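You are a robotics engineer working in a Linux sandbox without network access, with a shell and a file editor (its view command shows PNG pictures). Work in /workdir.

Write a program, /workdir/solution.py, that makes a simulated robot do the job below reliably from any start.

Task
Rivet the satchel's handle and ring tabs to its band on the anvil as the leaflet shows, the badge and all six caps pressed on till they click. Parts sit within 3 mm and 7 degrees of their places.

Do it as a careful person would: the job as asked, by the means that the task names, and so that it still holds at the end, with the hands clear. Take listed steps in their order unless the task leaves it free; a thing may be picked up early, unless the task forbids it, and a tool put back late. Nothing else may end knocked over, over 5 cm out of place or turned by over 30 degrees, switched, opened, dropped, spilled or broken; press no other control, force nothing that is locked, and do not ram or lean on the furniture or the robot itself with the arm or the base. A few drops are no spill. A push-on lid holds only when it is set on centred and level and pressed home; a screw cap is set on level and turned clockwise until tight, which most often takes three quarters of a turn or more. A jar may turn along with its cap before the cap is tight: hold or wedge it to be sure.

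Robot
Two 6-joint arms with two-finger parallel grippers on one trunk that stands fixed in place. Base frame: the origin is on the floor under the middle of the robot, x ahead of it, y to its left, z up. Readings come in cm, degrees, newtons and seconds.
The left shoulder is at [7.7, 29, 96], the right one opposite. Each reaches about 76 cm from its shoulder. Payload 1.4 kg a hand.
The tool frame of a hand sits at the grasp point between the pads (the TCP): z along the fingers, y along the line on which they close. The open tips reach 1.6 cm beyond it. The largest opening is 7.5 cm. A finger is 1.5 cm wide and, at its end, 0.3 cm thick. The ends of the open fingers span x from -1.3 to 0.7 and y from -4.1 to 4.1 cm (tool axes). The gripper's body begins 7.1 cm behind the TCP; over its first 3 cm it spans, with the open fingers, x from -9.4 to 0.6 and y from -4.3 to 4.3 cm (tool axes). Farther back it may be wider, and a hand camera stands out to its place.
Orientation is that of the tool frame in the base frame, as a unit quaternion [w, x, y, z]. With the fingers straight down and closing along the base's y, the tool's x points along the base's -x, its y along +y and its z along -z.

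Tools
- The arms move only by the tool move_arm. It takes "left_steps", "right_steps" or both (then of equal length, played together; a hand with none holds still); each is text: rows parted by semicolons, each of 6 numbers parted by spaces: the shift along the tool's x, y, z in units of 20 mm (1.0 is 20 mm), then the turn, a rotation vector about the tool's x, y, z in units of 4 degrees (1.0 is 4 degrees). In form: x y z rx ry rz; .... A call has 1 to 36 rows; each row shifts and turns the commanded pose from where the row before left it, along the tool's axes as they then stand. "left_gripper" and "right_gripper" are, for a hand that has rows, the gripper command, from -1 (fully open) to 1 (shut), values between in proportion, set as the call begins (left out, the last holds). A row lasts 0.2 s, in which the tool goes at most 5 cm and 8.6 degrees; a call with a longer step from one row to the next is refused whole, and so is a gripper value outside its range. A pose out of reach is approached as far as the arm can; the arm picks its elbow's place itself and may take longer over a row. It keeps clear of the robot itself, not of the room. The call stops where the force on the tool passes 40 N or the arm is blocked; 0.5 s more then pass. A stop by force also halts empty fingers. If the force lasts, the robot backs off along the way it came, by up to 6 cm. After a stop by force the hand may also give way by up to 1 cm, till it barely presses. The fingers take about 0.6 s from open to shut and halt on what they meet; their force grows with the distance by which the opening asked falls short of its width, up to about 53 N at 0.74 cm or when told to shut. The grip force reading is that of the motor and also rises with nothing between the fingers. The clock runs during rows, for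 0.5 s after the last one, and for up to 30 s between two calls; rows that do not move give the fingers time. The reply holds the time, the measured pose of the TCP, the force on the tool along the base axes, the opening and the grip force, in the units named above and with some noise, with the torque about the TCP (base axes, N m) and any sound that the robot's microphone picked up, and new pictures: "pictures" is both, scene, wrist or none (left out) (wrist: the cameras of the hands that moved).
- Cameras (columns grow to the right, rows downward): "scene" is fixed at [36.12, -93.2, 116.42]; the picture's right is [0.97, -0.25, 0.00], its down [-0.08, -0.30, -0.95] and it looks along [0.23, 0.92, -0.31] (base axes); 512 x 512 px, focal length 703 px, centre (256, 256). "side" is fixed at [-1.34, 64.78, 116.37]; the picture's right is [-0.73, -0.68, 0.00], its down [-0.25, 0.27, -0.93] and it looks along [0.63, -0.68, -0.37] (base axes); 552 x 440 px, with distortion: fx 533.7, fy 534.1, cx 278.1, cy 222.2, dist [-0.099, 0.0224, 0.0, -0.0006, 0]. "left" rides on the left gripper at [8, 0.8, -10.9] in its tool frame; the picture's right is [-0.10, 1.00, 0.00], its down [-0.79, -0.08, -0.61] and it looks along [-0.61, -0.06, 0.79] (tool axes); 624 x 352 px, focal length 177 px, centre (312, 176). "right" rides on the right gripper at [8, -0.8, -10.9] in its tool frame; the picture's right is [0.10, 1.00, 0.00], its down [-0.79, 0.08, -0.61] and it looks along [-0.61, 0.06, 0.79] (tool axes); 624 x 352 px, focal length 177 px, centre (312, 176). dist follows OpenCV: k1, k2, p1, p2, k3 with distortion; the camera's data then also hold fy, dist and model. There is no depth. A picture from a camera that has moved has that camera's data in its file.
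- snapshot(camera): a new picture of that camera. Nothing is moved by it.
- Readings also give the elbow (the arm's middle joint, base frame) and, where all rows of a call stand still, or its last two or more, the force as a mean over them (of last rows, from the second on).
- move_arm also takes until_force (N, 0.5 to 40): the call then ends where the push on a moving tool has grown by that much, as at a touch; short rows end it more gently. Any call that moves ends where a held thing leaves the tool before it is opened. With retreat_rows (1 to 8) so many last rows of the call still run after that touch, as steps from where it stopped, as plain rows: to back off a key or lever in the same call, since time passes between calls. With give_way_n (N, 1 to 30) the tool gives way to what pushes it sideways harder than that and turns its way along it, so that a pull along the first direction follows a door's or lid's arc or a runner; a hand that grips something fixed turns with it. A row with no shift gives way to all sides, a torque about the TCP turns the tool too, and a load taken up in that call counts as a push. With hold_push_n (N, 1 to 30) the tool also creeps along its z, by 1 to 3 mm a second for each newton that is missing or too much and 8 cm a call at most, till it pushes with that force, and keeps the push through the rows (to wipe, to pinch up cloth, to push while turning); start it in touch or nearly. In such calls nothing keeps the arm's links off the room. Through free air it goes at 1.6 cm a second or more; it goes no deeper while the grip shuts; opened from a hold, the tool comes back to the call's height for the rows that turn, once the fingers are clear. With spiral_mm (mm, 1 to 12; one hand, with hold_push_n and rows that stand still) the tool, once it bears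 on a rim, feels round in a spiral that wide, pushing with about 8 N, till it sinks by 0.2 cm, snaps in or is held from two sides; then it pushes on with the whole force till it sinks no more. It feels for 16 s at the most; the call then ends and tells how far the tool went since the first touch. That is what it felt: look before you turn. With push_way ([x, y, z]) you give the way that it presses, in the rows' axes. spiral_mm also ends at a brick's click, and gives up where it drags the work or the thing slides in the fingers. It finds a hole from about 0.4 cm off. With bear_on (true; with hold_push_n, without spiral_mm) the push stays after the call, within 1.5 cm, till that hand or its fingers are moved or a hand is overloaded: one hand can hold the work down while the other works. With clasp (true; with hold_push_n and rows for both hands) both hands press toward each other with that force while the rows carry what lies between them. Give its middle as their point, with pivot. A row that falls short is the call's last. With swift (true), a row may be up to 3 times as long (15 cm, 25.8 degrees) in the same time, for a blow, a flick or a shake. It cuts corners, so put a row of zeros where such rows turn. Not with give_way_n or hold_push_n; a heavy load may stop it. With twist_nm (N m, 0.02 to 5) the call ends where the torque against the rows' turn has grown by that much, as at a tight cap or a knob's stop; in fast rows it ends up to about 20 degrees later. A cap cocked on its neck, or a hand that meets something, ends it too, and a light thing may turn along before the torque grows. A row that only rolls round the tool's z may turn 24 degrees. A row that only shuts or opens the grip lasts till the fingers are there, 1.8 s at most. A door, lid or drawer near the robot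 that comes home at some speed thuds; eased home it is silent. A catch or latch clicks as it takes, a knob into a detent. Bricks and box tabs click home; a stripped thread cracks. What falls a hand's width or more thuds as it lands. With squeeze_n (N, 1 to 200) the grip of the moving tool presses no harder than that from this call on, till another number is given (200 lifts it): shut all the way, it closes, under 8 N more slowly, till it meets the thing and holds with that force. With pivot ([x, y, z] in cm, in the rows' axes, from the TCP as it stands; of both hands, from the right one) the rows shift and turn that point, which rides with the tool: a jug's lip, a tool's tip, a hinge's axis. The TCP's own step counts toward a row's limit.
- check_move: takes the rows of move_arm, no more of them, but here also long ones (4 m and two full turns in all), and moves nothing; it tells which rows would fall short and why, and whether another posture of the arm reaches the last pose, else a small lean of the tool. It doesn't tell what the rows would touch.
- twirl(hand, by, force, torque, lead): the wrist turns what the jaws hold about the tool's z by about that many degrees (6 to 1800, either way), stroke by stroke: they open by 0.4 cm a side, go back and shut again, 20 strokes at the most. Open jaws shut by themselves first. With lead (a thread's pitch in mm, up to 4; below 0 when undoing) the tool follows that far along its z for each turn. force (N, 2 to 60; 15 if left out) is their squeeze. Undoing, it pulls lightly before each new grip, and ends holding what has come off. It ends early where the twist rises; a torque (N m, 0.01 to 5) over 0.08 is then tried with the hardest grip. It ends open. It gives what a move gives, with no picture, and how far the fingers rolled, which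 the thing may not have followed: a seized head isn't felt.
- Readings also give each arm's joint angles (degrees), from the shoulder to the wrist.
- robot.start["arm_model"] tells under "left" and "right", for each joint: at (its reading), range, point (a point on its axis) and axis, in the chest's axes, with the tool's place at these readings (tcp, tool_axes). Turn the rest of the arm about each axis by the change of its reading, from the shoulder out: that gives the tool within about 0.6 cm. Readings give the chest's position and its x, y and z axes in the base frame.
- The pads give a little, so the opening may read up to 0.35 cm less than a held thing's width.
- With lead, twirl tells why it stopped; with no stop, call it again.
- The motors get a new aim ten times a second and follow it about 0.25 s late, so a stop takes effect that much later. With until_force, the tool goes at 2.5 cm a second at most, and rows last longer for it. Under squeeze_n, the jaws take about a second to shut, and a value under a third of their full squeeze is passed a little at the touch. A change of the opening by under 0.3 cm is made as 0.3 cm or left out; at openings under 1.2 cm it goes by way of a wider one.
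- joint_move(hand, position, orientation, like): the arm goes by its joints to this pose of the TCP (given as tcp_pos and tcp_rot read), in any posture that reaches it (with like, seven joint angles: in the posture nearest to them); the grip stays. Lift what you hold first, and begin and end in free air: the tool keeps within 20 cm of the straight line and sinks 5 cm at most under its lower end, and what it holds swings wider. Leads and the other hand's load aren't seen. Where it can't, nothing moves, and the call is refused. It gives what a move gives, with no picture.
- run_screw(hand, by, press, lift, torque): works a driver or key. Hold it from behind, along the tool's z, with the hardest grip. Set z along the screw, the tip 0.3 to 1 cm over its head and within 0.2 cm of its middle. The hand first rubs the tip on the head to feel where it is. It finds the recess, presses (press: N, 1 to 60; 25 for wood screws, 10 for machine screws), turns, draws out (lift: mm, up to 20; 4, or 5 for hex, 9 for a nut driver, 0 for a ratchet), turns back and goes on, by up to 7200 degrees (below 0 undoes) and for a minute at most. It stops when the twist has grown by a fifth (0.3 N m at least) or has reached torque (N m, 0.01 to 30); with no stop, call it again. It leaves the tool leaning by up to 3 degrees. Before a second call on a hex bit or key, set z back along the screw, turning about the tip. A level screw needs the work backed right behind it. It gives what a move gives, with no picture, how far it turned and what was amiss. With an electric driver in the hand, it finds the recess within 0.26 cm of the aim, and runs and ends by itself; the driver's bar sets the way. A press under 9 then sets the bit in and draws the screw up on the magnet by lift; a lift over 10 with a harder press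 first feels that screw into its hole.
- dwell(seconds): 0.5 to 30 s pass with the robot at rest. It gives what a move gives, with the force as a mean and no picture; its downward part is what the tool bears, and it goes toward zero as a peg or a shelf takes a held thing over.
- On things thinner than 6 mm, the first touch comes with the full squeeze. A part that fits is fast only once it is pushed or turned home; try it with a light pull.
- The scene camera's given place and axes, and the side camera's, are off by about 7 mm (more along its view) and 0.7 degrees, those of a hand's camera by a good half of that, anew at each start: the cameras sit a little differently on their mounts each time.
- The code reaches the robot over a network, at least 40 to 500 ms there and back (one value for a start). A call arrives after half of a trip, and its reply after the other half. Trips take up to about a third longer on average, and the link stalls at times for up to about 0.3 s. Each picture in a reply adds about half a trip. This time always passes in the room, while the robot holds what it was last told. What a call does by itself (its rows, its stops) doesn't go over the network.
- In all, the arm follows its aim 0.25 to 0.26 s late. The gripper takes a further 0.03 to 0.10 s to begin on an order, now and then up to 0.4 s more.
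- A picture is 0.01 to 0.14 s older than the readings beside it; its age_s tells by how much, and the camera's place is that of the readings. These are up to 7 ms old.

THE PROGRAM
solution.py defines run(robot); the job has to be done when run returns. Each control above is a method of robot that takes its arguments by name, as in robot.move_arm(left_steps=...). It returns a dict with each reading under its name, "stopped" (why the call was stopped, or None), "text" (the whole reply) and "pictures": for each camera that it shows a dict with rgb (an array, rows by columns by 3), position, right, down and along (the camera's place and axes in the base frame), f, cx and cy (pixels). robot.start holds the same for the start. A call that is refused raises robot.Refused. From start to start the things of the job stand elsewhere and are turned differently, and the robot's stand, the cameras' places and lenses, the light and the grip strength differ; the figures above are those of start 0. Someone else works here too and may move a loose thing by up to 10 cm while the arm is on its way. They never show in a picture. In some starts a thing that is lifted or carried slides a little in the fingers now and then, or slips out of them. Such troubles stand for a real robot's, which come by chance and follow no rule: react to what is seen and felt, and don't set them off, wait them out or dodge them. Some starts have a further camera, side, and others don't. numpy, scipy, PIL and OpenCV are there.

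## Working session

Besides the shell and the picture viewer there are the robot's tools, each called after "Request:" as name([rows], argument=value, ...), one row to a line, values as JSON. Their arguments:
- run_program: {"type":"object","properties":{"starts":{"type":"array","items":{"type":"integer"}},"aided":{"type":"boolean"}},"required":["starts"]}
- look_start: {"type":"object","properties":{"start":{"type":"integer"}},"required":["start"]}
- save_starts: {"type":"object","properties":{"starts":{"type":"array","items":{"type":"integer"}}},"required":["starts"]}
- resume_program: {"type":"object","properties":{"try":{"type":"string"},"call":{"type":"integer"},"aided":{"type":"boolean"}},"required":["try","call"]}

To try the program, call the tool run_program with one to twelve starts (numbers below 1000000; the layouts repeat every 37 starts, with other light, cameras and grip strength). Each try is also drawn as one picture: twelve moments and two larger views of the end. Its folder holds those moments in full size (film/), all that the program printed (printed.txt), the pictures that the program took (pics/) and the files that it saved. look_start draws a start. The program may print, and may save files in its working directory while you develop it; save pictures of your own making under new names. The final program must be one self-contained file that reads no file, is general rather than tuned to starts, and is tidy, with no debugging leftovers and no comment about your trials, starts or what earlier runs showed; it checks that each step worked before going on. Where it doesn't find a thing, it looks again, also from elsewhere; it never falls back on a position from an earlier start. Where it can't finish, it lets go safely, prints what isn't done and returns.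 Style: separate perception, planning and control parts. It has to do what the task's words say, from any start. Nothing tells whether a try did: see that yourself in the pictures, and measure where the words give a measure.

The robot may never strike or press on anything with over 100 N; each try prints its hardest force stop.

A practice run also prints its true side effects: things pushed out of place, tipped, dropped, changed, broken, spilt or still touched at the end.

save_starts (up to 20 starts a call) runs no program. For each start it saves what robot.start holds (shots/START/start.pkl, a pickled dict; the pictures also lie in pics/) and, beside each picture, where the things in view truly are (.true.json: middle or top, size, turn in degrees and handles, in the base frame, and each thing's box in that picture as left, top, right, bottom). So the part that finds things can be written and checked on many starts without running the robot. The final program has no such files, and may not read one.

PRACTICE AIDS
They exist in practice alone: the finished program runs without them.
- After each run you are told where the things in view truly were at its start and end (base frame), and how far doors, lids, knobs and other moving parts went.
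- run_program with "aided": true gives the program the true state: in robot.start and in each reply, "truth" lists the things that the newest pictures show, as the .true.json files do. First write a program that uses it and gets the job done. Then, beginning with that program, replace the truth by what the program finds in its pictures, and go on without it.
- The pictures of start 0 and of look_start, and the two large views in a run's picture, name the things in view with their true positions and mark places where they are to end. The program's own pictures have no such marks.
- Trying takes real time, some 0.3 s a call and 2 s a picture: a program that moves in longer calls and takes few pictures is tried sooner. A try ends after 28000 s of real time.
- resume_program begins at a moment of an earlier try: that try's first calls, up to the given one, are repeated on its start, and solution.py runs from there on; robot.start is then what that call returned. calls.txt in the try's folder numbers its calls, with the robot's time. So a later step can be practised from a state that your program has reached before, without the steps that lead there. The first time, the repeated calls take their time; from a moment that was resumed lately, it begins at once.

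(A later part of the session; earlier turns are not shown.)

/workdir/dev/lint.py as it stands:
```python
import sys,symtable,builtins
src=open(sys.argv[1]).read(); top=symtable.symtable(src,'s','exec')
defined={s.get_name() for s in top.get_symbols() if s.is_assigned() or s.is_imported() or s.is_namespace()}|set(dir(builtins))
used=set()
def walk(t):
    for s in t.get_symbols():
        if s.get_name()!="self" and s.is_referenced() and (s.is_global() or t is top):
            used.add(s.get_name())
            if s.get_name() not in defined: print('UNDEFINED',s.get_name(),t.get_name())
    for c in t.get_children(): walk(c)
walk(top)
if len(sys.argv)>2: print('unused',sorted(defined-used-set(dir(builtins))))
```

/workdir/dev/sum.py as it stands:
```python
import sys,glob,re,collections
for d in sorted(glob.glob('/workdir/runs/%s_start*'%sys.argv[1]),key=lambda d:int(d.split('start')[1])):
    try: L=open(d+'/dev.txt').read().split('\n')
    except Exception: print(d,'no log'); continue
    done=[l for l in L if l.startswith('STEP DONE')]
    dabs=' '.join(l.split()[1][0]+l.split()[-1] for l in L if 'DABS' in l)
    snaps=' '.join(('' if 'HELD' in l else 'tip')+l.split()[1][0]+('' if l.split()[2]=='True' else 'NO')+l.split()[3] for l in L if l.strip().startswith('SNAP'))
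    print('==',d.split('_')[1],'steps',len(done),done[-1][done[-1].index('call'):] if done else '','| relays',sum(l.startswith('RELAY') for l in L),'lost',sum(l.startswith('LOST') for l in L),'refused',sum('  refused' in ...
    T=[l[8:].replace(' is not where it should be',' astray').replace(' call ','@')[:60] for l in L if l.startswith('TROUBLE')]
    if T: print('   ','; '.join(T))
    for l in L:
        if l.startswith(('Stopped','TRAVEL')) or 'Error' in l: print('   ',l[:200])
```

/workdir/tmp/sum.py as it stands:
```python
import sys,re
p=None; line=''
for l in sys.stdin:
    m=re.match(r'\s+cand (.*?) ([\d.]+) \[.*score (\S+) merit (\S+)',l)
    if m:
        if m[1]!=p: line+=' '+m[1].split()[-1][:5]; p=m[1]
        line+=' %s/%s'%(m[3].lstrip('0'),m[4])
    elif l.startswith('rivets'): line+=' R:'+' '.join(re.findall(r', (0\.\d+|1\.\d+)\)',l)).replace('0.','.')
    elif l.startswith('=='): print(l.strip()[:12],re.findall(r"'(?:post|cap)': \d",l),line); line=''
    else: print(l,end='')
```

Request:
run_program(starts=[196,199,206,210,216,213,208,214,215,207,200,188])

```text
start 196: the program ran to its end; ended at 1968 s after 682 calls; force stops 0; side effects: none; picture: runs/061_start196/film.png
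truly, at the start (base frame, cm): stiffening strip middle [41.9, 34.6, 76.1], turned 6.0 degrees; leather band middle [42.6, 27.9, 76.2], turned 6.0 degrees; rivet post middle [37.2, 6.3, 74.8], turned -105.0 degrees; rivet post middle [37.8, -9.7, 74.8], turned 56.0 degrees; rivet post middle [58.0, -25.5, 74.8], turned 53.0 degrees; rivet post middle [28.2, -24.8, 74.8], turned -166.0 degrees; rivet post middle [28.5, 3.4, 74.8], turned -18.0 degrees; rivet post middle [51.7, -11.3, 74.8], turned -171.0 degrees; leather handle middle [58.0, 0.2, 76.7], turned -90.0 degrees; ring tab middle [64.6, -5.6, 75.5], turned 126.0 degrees; ring tab middle [69.3, 8.3, 75.5], turned 149.0 degrees; rivet cap middle [34.8, 3.0, 74.5], turned 72.0 degrees; rivet cap middle [54.2, -22.9, 74.5], turned -163.0 degrees; rivet cap middle [31.7, -24.9, 74.5], turned -167.0 degrees; rivet cap middle [61.6, -0.4, 74.5], turned -15.0 degrees; rivet cap middle [33.1, -11.7, 74.5], turned 166.0 degrees
truly, at the end (base frame, cm): stiffening strip middle [47.5, 4.0, 76.7], turned -90.0 degrees; leather band middle [47.5, 4.0, 76.9], turned -90.0 degrees; rivet post middle [47.4, 13.6, 77.2], turned -15.0 degrees; rivet post middle [47.5, 11.4, 77.2], turned 135.0 degrees; rivet post middle [47.5, 16.1, 77.2], turned 77.0 degrees; leather handle middle [47.5, 4.0, 79.7], turned -90.0 degrees; ring tab middle [47.5, 16.6, 78.6], turned 88.0 degrees; ring tab middle [47.5, -8.6, 78.6], turned -94.0 degrees; rivet cap middle [47.5, -8.2, 78.0], turned 57.0 degrees; rivet cap middle [47.5, -5.7, 78.0], turned -103.0 degrees; rivet cap middle [47.5, 11.4, 78.0], turned -136.0 degrees; rivet cap middle [47.4, 13.6, 78.0], turned -14.0 degrees; rivet cap middle [47.4, -3.6, 78.0], turned -43.0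 degrees; rivet cap middle [47.5, 16.1, 78.0], turned -70.0 degrees; oval badge middle [47.5, 4.0, 77.2], turned -90.0 degrees; thumb nut middle [38.5, 46.0, 75.1], turned -90.0 degrees

start 199: the program ran to its end; ended at 1757 s after 639 calls; force stops 0; side effects: none; picture: runs/061_start199/film.png
truly, at the start (base frame, cm): stiffening strip middle [50.4, 38.4, 76.1], turned -14.0 degrees; leather band middle [48.7, 31.9, 76.2], turned -14.0 degrees; rivet post middle [36.5, 14.9, 74.8], turned 69.0 degrees; rivet post middle [47.5, -2.7, 74.8], turned 107.0 degrees; rivet post middle [36.1, -13.7, 74.8], turned 177.0 degrees; rivet post middle [34.7, -6.5, 74.8], turned -138.0 degrees; rivet post middle [37.7, -8.7, 74.8], turned 9.0 degrees; rivet post middle [48.5, 4.5, 74.8], turned 120.0 degrees; leather handle middle [59.4, 8.9, 76.7], turned -83.0 degrees; ring tab middle [38.3, -1.9, 75.5], turned 132.0 degrees; ring tab middle [42.6, 5.8, 75.5], turned -120.0 degrees; rivet cap middle [67.0, -16.8, 74.5], turned -40.0 degrees; rivet cap middle [59.3, -12.4, 74.5], turned -99.0 degrees; rivet cap middle [50.1, 11.6, 75.3], turned 173.0 degrees; rivet cap middle [65.8, 9.5, 74.5], turned -81.0 degrees; rivet cap middle [42.4, -13.3, 75.7], turned 35.0 degrees
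truly, at the end (base frame, cm): stiffening strip middle [52.5, 8.9, 76.7], turned -90.0 degrees; leather band middle [52.5, 8.9, 76.9], turned -90.0 degrees; rivet post middle [52.4, 21.1, 77.2], turned -105.0 degrees; rivet post middle [52.5, -3.2, 77.2], turned 45.0 degrees; rivet post middle [52.5, 1.5, 77.2], turned 166.0 degrees; rivet post middle [52.4, 18.5, 77.2], turned 105.0 degrees; rivet post middle [52.6, -0.7, 77.2], turned -75.0 degrees; rivet post middle [52.4, 16.5, 77.2], turned 135.0 degrees; leather handle middle [52.5, 8.9, 79.7], turned -90.0 degrees; ring tab middle [52.4, 21.6, 78.6], turned 91.0 degrees; ring tab middle [52.5, -3.7, 78.6], turned -84.0 degrees; rivet cap middle [52.5, 1.5, 78.0], turned 20.0 degrees; rivet cap middle [52.5, -3.2, 78.0], turned -82.0 degrees; rivet cap middle [52.4, 21.1, 78.0], turned -173.0 degrees; rivet cap middle [52.4, 16.5, 78.0], turned -95.0 degrees; rivet cap middle [52.6, -0.7, 78.0], turned 141.0 degrees

start 206: the program ran to its end; ended at 2408 s after 819 calls; force stops 0; side effects: none; picture: runs/061_start206/film.png
truly, at the start (base frame, cm): stiffening strip middle [39.5, 25.7, 76.1], turned 15.0 degrees; leather band middle [41.3, 19.3, 76.2], turned 15.0 degrees; rivet post middle [39.0, -36.6, 76.0], turned 22.0 degrees; rivet post middle [30.6, -8.3, 74.8], turned -7.0 degrees; rivet post middle [36.3, -20.5, 74.8], turned -128.0 degrees; rivet post middle [28.2, -11.9, 74.8], turned 142.0 degrees; rivet post middle [42.3, -15.4, 74.8], turned 117.0 degrees; rivet post middle [30.0, -27.3, 74.8], turned 111.0 degrees; leather handle middle [48.0, -4.5, 76.7], turned -27.0 degrees; ring tab middle [30.6, -16.7, 75.5], turned -63.0 degrees; ring tab middle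 [65.6, -2.1, 75.5], turned 57.0 degrees; rivet cap middle [35.3, 6.7, 74.5], turned 156.0 degrees; rivet cap middle [65.0, -19.9, 74.5], turned -7.0 degrees; rivet cap middle [28.9, -21.6, 74.5], turned -113.0 degrees; rivet cap middle [67.8, -10.9, 74.5], turned -119.0 degrees; rivet cap middle [53.4, -15.5, 74.5], turned 140.0 degrees
truly, at the end (base frame, cm): stiffening strip middle [47.5, -6.0, 76.7], turned -90.0 degrees; leather band middle [47.5, -6.0, 76.9], turned -90.0 degrees; rivet post middle [47.5, 6.1, 77.2], turned 33.0 degrees; rivet post middle [47.5, 3.6, 77.2], turned 167.0 degrees; leather handle middle [47.5, -6.0, 79.7], turned -90.0 degrees; ring tab middle [47.5, -18.6, 78.6], turned -93.0 degrees; ring tab middle [47.5, 6.6, 78.6], turned 89.0 degrees; rivet cap middle [47.5, 6.1, 78.0], turned 172.0 degrees; rivet cap middle [47.4, -13.5, 78.0], turned 39.0 degrees; rivet cap middle [47.5, 1.5, 78.0], turned -86.0 degrees; rivet cap middle [47.4, -18.1, 78.0], turned -35.0 degrees; rivet cap middle [47.4, -15.6, 78.0], turned 125.0 degrees; rivet cap middle [47.5, 3.6, 78.0], turned -161.0 degrees; oval badge middle [47.5, -6.0, 77.2], turned -90.0 degrees; thumb nut middle [38.5, 42.0, 75.1], turned -90.0 degrees; thumb nut middle [38.5, 36.0, 75.1], turned -90.0 degrees

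start 210: the program ran to its end; ended at 2161 s after 738 calls; force stops 0; side effects: none; picture: runs/061_start210/film.png
truly, at the start (base frame, cm): stiffening strip middle [71.3, 25.0, 76.1], turned -44.0 degrees; leather band middle [66.7, 20.1, 76.2], turned -44.0 degrees; leather handle middle [43.5, 7.1, 76.7], turned 39.0 degrees; ring tab middle [55.7, 8.7, 75.5], turned -147.0 degrees; ring tab middle [64.2, -8.9, 75.5], turned -98.0 degrees; rivet cap middle [33.0, -3.7, 74.5], turned 102.0 degrees; rivet cap middle [41.0, -6.8, 74.5], turned 109.0 degrees; rivet cap middle [61.4, -13.4, 74.5], turned 14.0 degrees; oval badge middle [48.4, -1.7, 75.6], turned -141.0 degrees; comb shelf middle [24.4, -64.0, 75.4], turned -132.0 degrees; comb shelf middle [29.3, -68.9, 75.4], turned -137.0 degrees; badge rest middle [48.4, -1.7, 74.7], turned -141.0 degrees; frame handle middle [34.6, -74.2, 76.9], turned -135.0 degrees; peg strip middle [34.6, -74.2, 74.7], turned -135.0 degrees; rivet block middle [36.4, -15.9, 74.6], turned -135.0 degrees; frame foot middle [12.4, -82.4, 79.0], turned -135.0 degrees
truly, at the end (base frame, cm): stiffening strip middle [57.5, -2.4, 76.7], turned -135.0 degrees; leather band middle [57.6, -2.4, 76.9], turned -135.0 degrees; leather handle middle [57.6, -2.5, 79.7], turned 45.0 degrees; ring tab middle [48.7, -11.4, 78.6], turned -133.0 degrees; ring tab middle [66.5, 6.6, 78.6], turned 47.0 degrees; rivet cap middle [52.2, -7.8, 78.0], turned -127.0 degrees; rivet cap middle [50.8, -9.3, 78.0], turned 132.0 degrees; rivet cap middle [49.0, -11.0, 78.0], turned 100.0 degrees; rivet cap middle [66.2, 6.2, 78.0], turned 138.0 degrees; rivet cap middle [62.9, 2.8, 78.0], turned -129.0 degrees; rivet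 cap middle [64.3, 4.3, 78.0], turned -32.0 degrees; oval badge middle [57.6, -2.4, 77.2], turned -136.0 degrees; comb shelf middle [24.4, -64.0, 75.4], turned -132.0 degrees; comb shelf middle [29.3, -68.9, 75.4], turned -137.0 degrees; rivet block middle [36.4, -15.9, 74.6], turned -135.0 degrees; frame handle middle [34.6, -74.2, 76.9], turned -135.0 degrees

start 216: the program ran to its end; ended at 2356 s after 778 calls; force stops 0; side effects: none; picture: runs/061_start216/film.png
truly, at the start (base frame, cm): stiffening strip middle [56.6, 34.8, 76.1], turned 15.0 degrees; leather band middle [58.3, 28.4, 76.2], turned 15.0 degrees; rivet post middle [46.7, 13.8, 74.8], turned 84.0 degrees; rivet post middle [38.9, -19.8, 74.8], turned -55.0 degrees; rivet post middle [49.3, 15.2, 74.8], turned 71.0 degrees; rivet post middle [69.1, -3.8, 74.8], turned 136.0 degrees; rivet post middle [41.7, 18.3, 74.8], turned -134.0 degrees; rivet post middle [41.3, -5.8, 74.8], turned 83.0 degrees; leather handle middle [71.3, 10.0, 76.7], turned -87.0 degrees; ring tab middle [64.1, -1.3, 75.5], turned 87.0 degrees; ring tab middle [66.3, 7.4, 75.5], turned 86.0 degrees; rivet cap middle [52.1, 7.7, 74.5], turned 43.0 degrees; rivet cap middle [49.1, -10.5, 75.7], turned 57.0 degrees; rivet cap middle [53.3, 16.5, 74.5], turned 144.0 degrees; rivet cap middle [47.0, -2.0, 74.5], turned 35.0 degrees; rivet cap middle [50.6, -3.6, 74.5], turned 129.0 degrees
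truly, at the end (base frame, cm): stiffening strip middle [57.4, 9.0, 76.7], turned -90.0 degrees; leather band middle [57.4, 9.0, 76.9], turned -90.0 degrees; rivet post middle [57.4, 18.7, 77.2], turned -13.0 degrees; rivet post middle [57.4, -0.6, 77.2], turned -14.0 degrees; rivet post middle [57.4, 1.5, 77.2], turned -166.0 degrees; rivet post middle [57.4, 21.1, 77.2], turned 135.0 degrees; rivet post middle [57.4, 16.5, 77.2], turned 168.0 degrees; leather handle middle [57.4, 9.1, 79.7], turned -90.0 degrees; ring tab middle [57.4, -3.7, 78.6], turned -87.0 degrees; ring tab middle [57.4, 21.7, 78.6], turned 88.0 degrees; rivet cap middle [57.4, 1.5, 78.0], turned 95.0 degrees; rivet cap middle [57.4, 18.7, 78.0], turned 104.0 degrees; rivet cap middle [57.4, 16.5, 78.0], turned -171.0 degrees; rivet cap middle [57.4, -0.6, 78.0], turned 111.0 degrees; rivet cap middle [57.4, -3.2, 78.0], turned 160.0 degrees; rivet cap middle [57.4, 21.1, 78.0], turned -47.0 degrees

start 213: the program ran to its end; ended at 2124 s after 777 calls; force stops 0; side effects: none; picture: runs/061_start213/film.png
truly, at the start (base frame, cm): stiffening strip middle [52.5, 27.4, 76.1], turned -18.0 degrees; leather band middle [50.4, 21.0, 76.2], turned -18.0 degrees; rivet post middle [64.1, -16.1, 74.8], turned -119.0 degrees; rivet post middle [46.3, -4.2, 74.8], turned -172.0 degrees; rivet post middle [60.7, -31.7, 74.8], turned 122.0 degrees; rivet post middle [53.0, -18.0, 74.8], turned 154.0 degrees; rivet post middle [37.4, -27.1, 74.4], turned -124.0 degrees; rivet post middle [61.5, -22.1, 74.8], turned 54.0 degrees; leather handle middle [66.8, -1.8, 76.7], turned 84.0 degrees; ring tab middle [60.0, 6.5, 75.5], turned -109.0 degrees; ring tab middle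 [44.9, 5.0, 75.5], turned -79.0 degrees; rivet cap middle [60.1, -6.1, 74.5], turned 23.0 degrees; rivet cap middle [46.9, -17.1, 74.5], turned 157.0 degrees; rivet cap middle [59.7, -14.9, 74.5], turned 176.0 degrees; rivet cap middle [34.9, -17.0, 74.5], turned 176.0 degrees; rivet cap middle [33.6, -8.3, 74.5], turned -92.0 degrees
truly, at the end (base frame, cm): stiffening strip middle [52.5, -1.0, 76.7], turned -90.0 degrees; leather band middle [52.5, -1.0, 76.9], turned -90.0 degrees; rivet post middle [52.5, -8.6, 77.2], turned -167.0 degrees; rivet post middle [52.5, 8.6, 77.2], turned -169.0 degrees; rivet post middle [52.5, 11.1, 77.2], turned -123.0 degrees; leather handle middle [52.5, -1.0, 79.7], turned 90.0 degrees; ring tab middle [52.5, -13.6, 78.6], turned -88.0 degrees; ring tab middle [52.5, 11.6, 78.6], turned 87.0 degrees; rivet cap middle [52.5, 8.6, 78.0], turned 98.0 degrees; rivet cap middle [52.4, -10.7, 78.0], turned -170.0 degrees; rivet cap middle [52.5, -8.6, 78.0], turned 116.0 degrees; rivet cap middle [52.5, 6.5, 78.0], turned 176.0 degrees; rivet cap middle [52.5, 11.1, 78.0], turned -18.0 degrees; rivet cap middle [52.5, -13.1, 78.0], turned 165.0 degrees; oval badge middle [52.5, -1.0, 77.2], turned -91.0 degrees; thumb nut middle [43.5, 41.0, 75.1], turned -90.0 degrees

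start 208: the program ran to its end; ended at 2187 s after 691 calls; force stops 0; side effects: none; picture: runs/061_start208/film.png
truly, at the start (base frame, cm): stiffening strip middle [40.0, 36.3, 76.1], turned -22.0 degrees; leather band middle [37.5, 30.1, 76.2], turned -22.0 degrees; rivet post middle [39.6, 9.0, 75.6], turned -97.0 degrees; rivet post middle [35.2, 12.4, 74.8], turned 92.0 degrees; rivet post middle [53.3, -22.0, 74.8], turned -32.0 degrees; rivet post middle [36.7, -22.1, 76.0], turned 162.0 degrees; rivet post middle [61.2, -3.5, 74.8], turned 81.0 degrees; rivet post middle [34.4, -8.7, 74.8], turned -138.0 degrees; leather handle middle [54.5, 11.3, 76.7], turned -42.0 degrees; ring tab middle [25.6, -11.0, 75.5], turned -20.0 degrees; ring tab middle [57.1, -8.5, 75.5], turned -114.0 degrees; rivet cap middle [53.1, -13.6, 74.5], turned -93.0 degrees; rivet cap middle [28.1, -5.5, 74.5], turned 120.0 degrees; rivet cap middle [24.1, -16.6, 74.5], turned 111.0 degrees; rivet cap middle [53.0, -17.0, 74.5], turned -6.0 degrees; rivet cap middle [35.7, 0.5, 74.5], turned -38.0 degrees
truly, at the end (base frame, cm): stiffening strip middle [42.5, 4.0, 76.7], turned -90.0 degrees; leather band middle [42.5, 4.0, 76.9], turned -90.0 degrees; rivet post middle [42.4, 16.1, 77.2], turned -39.0 degrees; rivet post middle [42.5, 13.6, 77.2], turned -168.0 degrees; rivet post middle [42.5, -8.2, 77.2], turned -105.0 degrees; rivet post middle [42.4, -3.5, 77.2], turned 168.0 degrees; rivet post middle [42.4, 11.4, 77.2], turned 57.0 degrees; leather handle middle [42.5, 4.0, 79.7], turned -90.0 degrees; ring tab middle [42.4, 16.6, 78.6], turned 90.0 degrees; ring tab middle [42.5, -8.8, 78.6], turned -94.0 degrees; rivet cap middle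 [42.4, -3.5, 78.0], turned -18.0 degrees; rivet cap middle [42.4, 16.1, 78.0], turned 105.0 degrees; rivet cap middle [42.4, 11.4, 78.0], turned 141.0 degrees; rivet cap middle [42.4, -5.7, 78.0], turned 40.0 degrees; rivet cap middle [42.5, -8.2, 78.0], turned -24.0 degrees; rivet cap middle [42.5, 13.6, 78.0], turned -5.0 degrees

start 214: the program ran to its end; ended at 1857 s after 688 calls; force stops 0; side effects: none; picture: runs/061_start214/film.png
truly, at the start (base frame, cm): stiffening strip middle [43.7, 35.8, 76.1], turned 14.0 degrees; leather band middle [45.3, 29.3, 76.2], turned 14.0 degrees; rivet post middle [41.4, 11.8, 74.8], turned 180.0 degrees; rivet post middle [27.2, -18.5, 74.8], turned 52.0 degrees; rivet post middle [30.2, -5.9, 74.8], turned 99.0 degrees; rivet post middle [29.2, -15.6, 74.8], turned -33.0 degrees; rivet post middle [53.9, 4.4, 74.8], turned 169.0 degrees; leather handle middle [59.3, -3.4, 76.7], turned -103.0 degrees; ring tab middle [49.2, 46.8, 75.5], turned 121.0 degrees; ring tab middle [30.0, 4.1, 75.5], turned 93.0 degrees; rivet cap middle [41.3, 19.9, 74.5], turned -58.0 degrees; rivet cap middle [53.3, -11.7, 74.5], turned 170.0 degrees; rivet cap middle [39.7, -6.3, 74.5], turned 7.0 degrees; rivet cap middle [53.9, 9.9, 74.5], turned -73.0 degrees; rivet cap middle [45.6, 16.9, 75.3], turned 156.0 degrees; rivet cap middle [49.9, 8.9, 75.3], turned -19.0 degrees
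truly, at the end (base frame, cm): stiffening strip middle [47.5, 9.0, 76.7], turned -90.0 degrees; leather band middle [47.5, 9.0, 76.9], turned -90.0 degrees; rivet post middle [47.5, 21.2, 77.2], turned -78.0 degrees; rivet post middle [47.4, 18.6, 77.2], turned -167.0 degrees; rivet post middle [47.4, -3.2, 77.2], turned 141.0 degrees; leather handle middle [47.5, 9.1, 79.7], turned -90.0 degrees; ring tab middle [47.5, -3.7, 78.6], turned -90.0 degrees; ring tab middle [47.5, 21.6, 78.6], turned 90.0 degrees; rivet cap middle [47.4, -0.6, 78.0], turned -13.0 degrees; rivet cap middle [47.4, 18.6, 78.0], turned -101.0 degrees; rivet cap middle [47.4, -3.2, 78.0], turned 9.0 degrees; rivet cap middle [47.6, 16.5, 78.0], turned 32.0 degrees; rivet cap middle [47.5, 21.1, 78.0], turned 172.0 degrees; rivet cap middle [47.4, 1.5, 78.0], turned 54.0 degrees; oval badge middle [47.5, 9.0, 77.2], turned -90.0 degrees; thumb nut middle [38.5, 51.0, 75.1], turned -90.0 degrees

start 215: the program ran to its end; ended at 1825 s after 662 calls; force stops 0; side effects: none; picture: runs/061_start215/film.png
truly, at the start (base frame, cm): stiffening strip middle [38.1, 37.9, 76.1], turned -3.0 degrees; leather band middle [37.8, 31.2, 76.2], turned -3.0 degrees; rivet post middle [34.9, 18.9, 74.8], turned 109.0 degrees; rivet post middle [25.3, 8.3, 74.8], turned 178.0 degrees; rivet post middle [25.5, -6.7, 74.8], turned 41.0 degrees; rivet post middle [40.4, 12.8, 75.6], turned 73.0 degrees; rivet post middle [59.1, 6.9, 74.8], turned 89.0 degrees; rivet post middle [41.8, -10.1, 76.0], turned -127.0 degrees; leather handle middle [51.4, 12.3, 76.7], turned -103.0 degrees; ring tab middle [30.1, 22.4, 75.5], turned 12.0 degrees; ring tab middle [27.7, 15.2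, 75.5], turned -27.0 degrees; rivet cap middle [58.6, -12.4, 74.5], turned 48.0 degrees; rivet cap middle [34.3, -3.5, 74.5], turned 101.0 degrees; rivet cap middle [29.0, -6.7, 74.5], turned 174.0 degrees; rivet cap middle [29.7, 5.4, 74.5], turned -51.0 degrees; rivet cap middle [24.2, -17.5, 74.5], turned -50.0 degrees
truly, at the end (base frame, cm): stiffening strip middle [42.4, 9.0, 76.7], turned -90.0 degrees; leather band middle [42.4, 9.0, 76.9], turned -90.0 degrees; rivet post middle [42.5, 21.2, 77.2], turned -164.0 degrees; rivet post middle [42.4, 16.5, 77.2], turned -94.0 degrees; rivet post middle [42.5, -0.6, 77.2], turned 124.0 degrees; rivet post middle [42.5, 18.7, 77.2], turned 144.0 degrees; rivet post middle [42.4, 1.5, 77.2], turned -12.0 degrees; rivet post middle [42.6, -3.1, 77.2], turned -47.0 degrees; leather handle middle [42.4, 9.0, 79.7], turned -90.0 degrees; ring tab middle [42.5, 21.6, 78.6], turned 92.0 degrees; ring tab middle [42.6, -3.6, 78.6], turned -89.0 degrees; rivet cap middle [42.5, 18.7, 78.0], turned 169.0 degrees; rivet cap middle [42.5, -0.6, 78.0], turned 27.0 degrees; rivet cap middle [42.6, -3.1, 78.0], turned -111.0 degrees; rivet cap middle [42.5, 21.2, 78.0], turned -21.0 degrees; rivet cap middle [42.4, 16.5, 78.0], turned -6.0 degrees

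start 207: the program ran to its end; ended at 2059 s after 673 calls; force stops 0; side effects: none; picture: runs/061_start207/film.png
truly, at the start (base frame, cm): stiffening strip middle [46.1, 31.9, 76.1], turned 6.0 degrees; leather band middle [46.7, 25.2, 76.2], turned 6.0 degrees; rivet post middle [39.7, -13.9, 74.8], turned -135.0 degrees; rivet post middle [26.9, -22.7, 74.8], turned 138.0 degrees; rivet post middle [30.3, -1.7, 74.8], turned 26.0 degrees; rivet post middle [31.1, -6.8, 74.8], turned -151.0 degrees; rivet post middle [43.2, -28.4, 76.0], turned -4.0 degrees; rivet post middle [41.2, -4.0, 74.8], turned -114.0 degrees; leather handle middle [56.9, -13.0, 76.7], turned 65.0 degrees; ring tab middle [57.8, 2.2, 75.5], turned 135.0 degrees; ring tab middle [57.8, 9.6, 75.5], turned -151.0 degrees; rivet cap middle [38.3, -10.3, 74.5], turned 161.0 degrees; rivet cap middle [36.4, 7.5, 74.5], turned -66.0 degrees; rivet cap middle [30.3, -17.0, 74.5], turned 65.0 degrees; rivet cap middle [51.4, -28.5, 74.5], turned 74.0 degrees; rivet cap middle [31.2, -23.3, 74.5], turned 45.0 degrees
truly, at the end (base frame, cm): stiffening strip middle [47.5, -1.2, 76.7], turned -89.0 degrees; leather band middle [47.5, -1.1, 76.9], turned -89.0 degrees; rivet post middle [47.4, 11.0, 77.2], turned 106.0 degrees; rivet post middle [47.5, 8.5, 77.2], turned -57.0 degrees; leather handle middle [56.9, -13.0, 76.7], turned 65.0 degrees; ring tab middle [47.5, 11.5, 78.6], turned 90.0 degrees; ring tab middle [61.5, 7.4, 75.2], turned -142.0 degrees; rivet cap middle [38.3, -10.3, 74.5], turned 161.0 degrees; rivet cap middle [36.4, 7.5, 74.5], turned -66.0 degrees; rivet cap middle [30.3, -17.0, 74.5], turned 65.0 degrees; rivet cap middle [35.6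, -4.9, 74.5], turned -75.0 degrees; rivet cap middle [31.2, -23.3, 74.5], turned 45.0 degrees; rivet cap middle [36.1, -1.0, 74.5], turned -47.0 degrees; oval badge middle [47.5, -1.1, 77.2], turned -90.0 degrees; thumb nut middle [38.5, 41.0, 75.1], turned -90.0 degrees; thumb nut middle [38.5, 47.0, 75.1], turned -90.0 degrees

start 200: the program ran to its end; ended at 2274 s after 822 calls; force stops 0; side effects: none; picture: runs/061_start200/film.png
truly, at the start (base frame, cm): stiffening strip middle [39.9, 36.8, 76.1], turned 4.0 degrees; leather band middle [40.4, 30.1, 76.2], turned 4.0 degrees; rivet post middle [56.4, -8.4, 74.8], turned 68.0 degrees; rivet post middle [27.4, -22.0, 74.8], turned 50.0 degrees; rivet post middle [54.0, -18.2, 74.8], turned 177.0 degrees; rivet post middle [28.4, -3.2, 74.8], turned 104.0 degrees; rivet post middle [63.9, 1.7, 74.8], turned -58.0 degrees; rivet post middle [60.1, -6.3, 74.8], turned 20.0 degrees; leather handle middle [56.0, 9.3, 76.7], turned -96.0 degrees; ring tab middle [60.7, 25.2, 75.5], turned 120.0 degrees; ring tab middle [34.1, 11.8, 75.5], turned 37.0 degrees; rivet cap middle [52.5, 0.7, 74.5], turned -21.0 degrees; rivet cap middle [51.0, -6.6, 74.5], turned 31.0 degrees; rivet cap middle [40.1, 1.3, 74.5], turned 163.0 degrees; rivet cap middle [33.4, -12.6, 75.7], turned 139.0 degrees; rivet cap middle [59.4, -14.0, 74.5], turned -109.0 degrees
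truly, at the end (base frame, cm): stiffening strip middle [47.5, 9.0, 76.7], turned -90.0 degrees; leather band middle [47.4, 9.0, 76.9], turned -90.0 degrees; rivet post middle [47.4, -0.7, 77.2], turned -33.0 degrees; rivet post middle [47.5, 21.1, 77.2], turned -167.0 degrees; rivet post middle [47.4, 1.4, 77.2], turned -146.0 degrees; rivet post middle [47.4, 16.5, 77.2], turned 12.0 degrees; leather handle middle [47.5, 9.0, 79.7], turned -90.0 degrees; ring tab middle [47.4, -3.6, 78.6], turned -88.0 degrees; ring tab middle [47.5, 21.6, 78.6], turned 88.0 degrees; rivet cap middle [47.4, 1.4, 78.0], turned -45.0 degrees; rivet cap middle [47.5, 21.1, 78.0], turned -42.0 degrees; rivet cap middle [47.5, -3.1, 78.0], turned 162.0 degrees; rivet cap middle [47.4, 16.5, 78.0], turned -85.0 degrees; rivet cap middle [47.5, 18.6, 78.0], turned -34.0 degrees; rivet cap middle [47.4, -0.7, 78.0], turned 113.0 degrees; oval badge middle [47.4, 9.0, 77.2], turned -90.0 degrees

start 188: the program ran to its end; ended at 1972 s after 665 calls; force stops 0; side effects: none; picture: runs/061_start188/film.png
truly, at the start (base frame, cm): stiffening strip middle [48.4, 37.7, 76.1], turned -6.0 degrees; leather band middle [47.7, 31.0, 76.2], turned -6.0 degrees; rivet post middle [35.2, 5.2, 74.8], turned -50.0 degrees; rivet post middle [52.8, -17.9, 74.8], turned 135.0 degrees; rivet post middle [45.5, -13.8, 76.0], turned -56.0 degrees; rivet post middle [31.9, 18.6, 74.8], turned 95.0 degrees; rivet post middle [41.0, 2.4, 74.8], turned 20.0 degrees; rivet post middle [41.4, -1.2, 74.8], turned -60.0 degrees; leather handle middle [64.1, -4.9, 76.7], turned 89.0 degrees; ring tab middle [28.3, -9.8, 75.5], turned 38.0 degrees; ring tab middle [42.6, 19.5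, 75.5], turned 164.0 degrees; rivet cap middle [55.7, 7.1, 74.5], turned 13.0 degrees; rivet cap middle [34.7, -4.2, 74.5], turned 111.0 degrees; rivet cap middle [45.0, -1.7, 75.3], turned -75.0 degrees; rivet cap middle [58.9, 10.4, 74.5], turned -16.0 degrees; rivet cap middle [30.2, -17.2, 74.5], turned 115.0 degrees
truly, at the end (base frame, cm): stiffening strip middle [47.5, 9.0, 76.7], turned -90.0 degrees; leather band middle [47.5, 9.0, 76.9], turned -90.0 degrees; rivet post middle [47.5, 21.1, 77.2], turned 33.0 degrees; rivet post middle [47.6, 1.4, 77.2], turned -142.0 degrees; rivet post middle [47.5, 18.6, 77.2], turned 104.0 degrees; leather handle middle [47.6, 9.0, 79.7], turned 90.0 degrees; ring tab middle [47.4, -3.7, 78.6], turned -94.0 degrees; ring tab middle [47.6, 21.6, 78.6], turned 92.0 degrees; rivet cap middle [47.5, 16.5, 78.0], turned 134.0 degrees; rivet cap middle [47.6, -3.2, 78.0], turned 142.0 degrees; rivet cap middle [47.6, -0.6, 78.0], turned -55.0 degrees; rivet cap middle [47.5, 18.6, 78.0], turned 90.0 degrees; rivet cap middle [47.6, 1.4, 78.0], turned 57.0 degrees; rivet cap middle [47.5, 21.1, 78.0], turned -39.0 degrees; oval badge middle [47.5, 9.0, 77.2], turned -90.0 degrees; thumb nut middle [38.5, 51.0, 75.1], turned -90.0 degrees
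```

```bash
cd /workdir && python3 dev/sum.py 061 2>&1 | head -150
```

```text
== start188 steps 14 call 648 real 2511 | relays 1 lost 0 refused 0 | dabs p2 p1 p6 p2 p4 p1 s5 b3 b7 r1 r1 h5 c1 c1 c10 c1 c1 c1 | snaps tipb25 c20 c25 c33 c20 c20 c29
    a post astray@201
== start196 steps 13 call 664 real 2198 | relays 2 lost 0 refused 0 | dabs p1 p2 p1 p5 p6 p3 s7 b4 b2 r2 r1 h1 c1 c1 c1 c1 c1 c1 | snaps tipb25 c20 c25 c25 c33 c25 c37
== start199 steps 12 call 598 real 1959 | relays 2 lost 0 refused 0 | dabs p1 p1 p8 p2 p6 p2 s8 b1 b2 r1 r1 h1 c1 c1 c1 c1 c1 | snaps tipb32 c20 c20 c31 c20 c20
    a cap astray@614; no hand gets at a cap@631; no hand gets at a cap@632; no hand gets at a cap@633; no hand gets at a cap@634; no hand gets at a cap@635; no hand gets at a cap@636
    Stopped: no hand gets at a cap.
== start200 steps 13 call 804 real 2516 | relays 7 lost 0 refused 0 | dabs p3 p2 p1 p2 p7 p3 s1 b1 b2 r1 r1 h4 c9 c2 c2 c1 c1 c1 | snaps tipb20 c20 c33 c29 c29 c25 c20
== start206 steps 14 call 801 real 2526 | relays 2 lost 1 refused 0 | dabs p5 p4 p2 p1 p4 p1 s5 b4 b2 r2 r1 h4 c3 c1 c1 c1 c1 c1 | snaps tipb25 c20 c29 c33 c20 c20 c20
    the right arm was stopped on its way@410; a post astray@411
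    TRAVEL ['stopped in row 4 (right hand): the held thing left the tool; the commanded pose is now the measured one']
== start207 steps 5 call 505 real 1572 | relays 8 lost 0 refused 0 | dabs p1 p2 p1 p1 p1 p1 s7 b3 b2 r3 | snaps tipb31
    the ring tab does not go over its posts@567; a ring tab astray@580; a ring tab astray@591; a ring tab astray@603; a ring tab astray@614; a ring tab astray@633; a ring tab astray@644
    Stopped: a ring tab is not where it should be.
== start208 steps 13 call 674 real 2562 | relays 1 lost 0 refused 0 | dabs p1 p6 p3 p14 p3 p1 s5 b3 b3 r1 r2 h1 c9 c1 c1 c1 c1 c1 | snaps tipb25 c25 c29 c20 c20 c25 c20
== start210 steps 13 call 720 real 2513 | relays 6 lost 0 refused 0 | dabs p3 p8 p1 p2 p2 p2 s2 b16 b2 r1 r2 h2 c1 c2 c1 c1 c1 c1 | snaps tipb28 c25 c25 c29 c33 c25 c25
== start213 steps 13 call 760 real 2492 | relays 5 lost 0 refused 0 | dabs p1 p1 p4 p2 p3 p4 s4 b4 b1 r1 r1 h1 c1 c8 c1 c1 c1 c1 | snaps tipb25 c25 c25 c25 c33 c20 c32
    a post astray@124
== start214 steps 13 call 670 real 2097 | relays 2 lost 0 refused 0 | dabs p2 p1 p2 p1 p3 p1 s7 b9 b2 r1 r1 h1 c1 c1 c1 c2 c8 c1 | snaps tipb20 c25 c20 c20 c25 c25 c20
== start215 steps 13 call 645 real 2035 | relays 1 lost 0 refused 0 | dabs p2 p2 p1 p1 p3 p4 s2 b1 b2 r2 r1 h3 c1 c9 c1 c1 c1 c1 | snaps tipb25 c29 c20 c20 c29 c20 c29
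    a ring tab astray@386
== start216 steps 13 call 761 real 2750 | relays 4 lost 0 refused 0 | dabs p1 p1 p9 p6 p1 p2 s6 b1 b3 r1 r1 h1 c1 c1 c1 c1 c1 c1 | snaps tipb20 c29 c20 c25 c28 c32 c25
    a ring tab astray@524
```

```bash
cd /workdir && wc -l src/*.py && ls runs | tail -30 && cat mk.sh final.sh
```

```text
   179 src/10_geometry.py
   356 src/20_camera.py
   208 src/21_shapes.py
    78 src/22_parts.py
   431 src/23_find.py
    18 src/24_scene.py
    82 src/25_scene.py
   159 src/26_survey.py
   434 src/30_plan.py
   218 src/40_arm.py
   363 src/50_hands.py
   383 src/60_job.py
  2909 total
053_start106
053_start107
053_start108
053_start110
054_start32
055_start32
056_start32
057_start116
057_start143
057_start144
057_start145
058_start0
058_start1
059_start145
060_start159
060_start162
060_start169
060_start182
061_start188
061_start196
061_start199
061_start200
061_start206
061_start207
061_start208
061_start210
061_start213
061_start214
061_start215
061_start216
#!/bin/sh
cd /workdir; cat src/*.py dev/harness.py dev/dbg.py "$@" > solution.py; python3 -m py_compile solution.py
python3 dev/lint.py solution.py
#!/bin/sh
cd /workdir; cat src/*.py | grep -v '#D$' > ${1:-solution.py}; python3 -m py_compile ${1:-solution.py}; python3 dev/lint.py ${1:-solution.py}
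```

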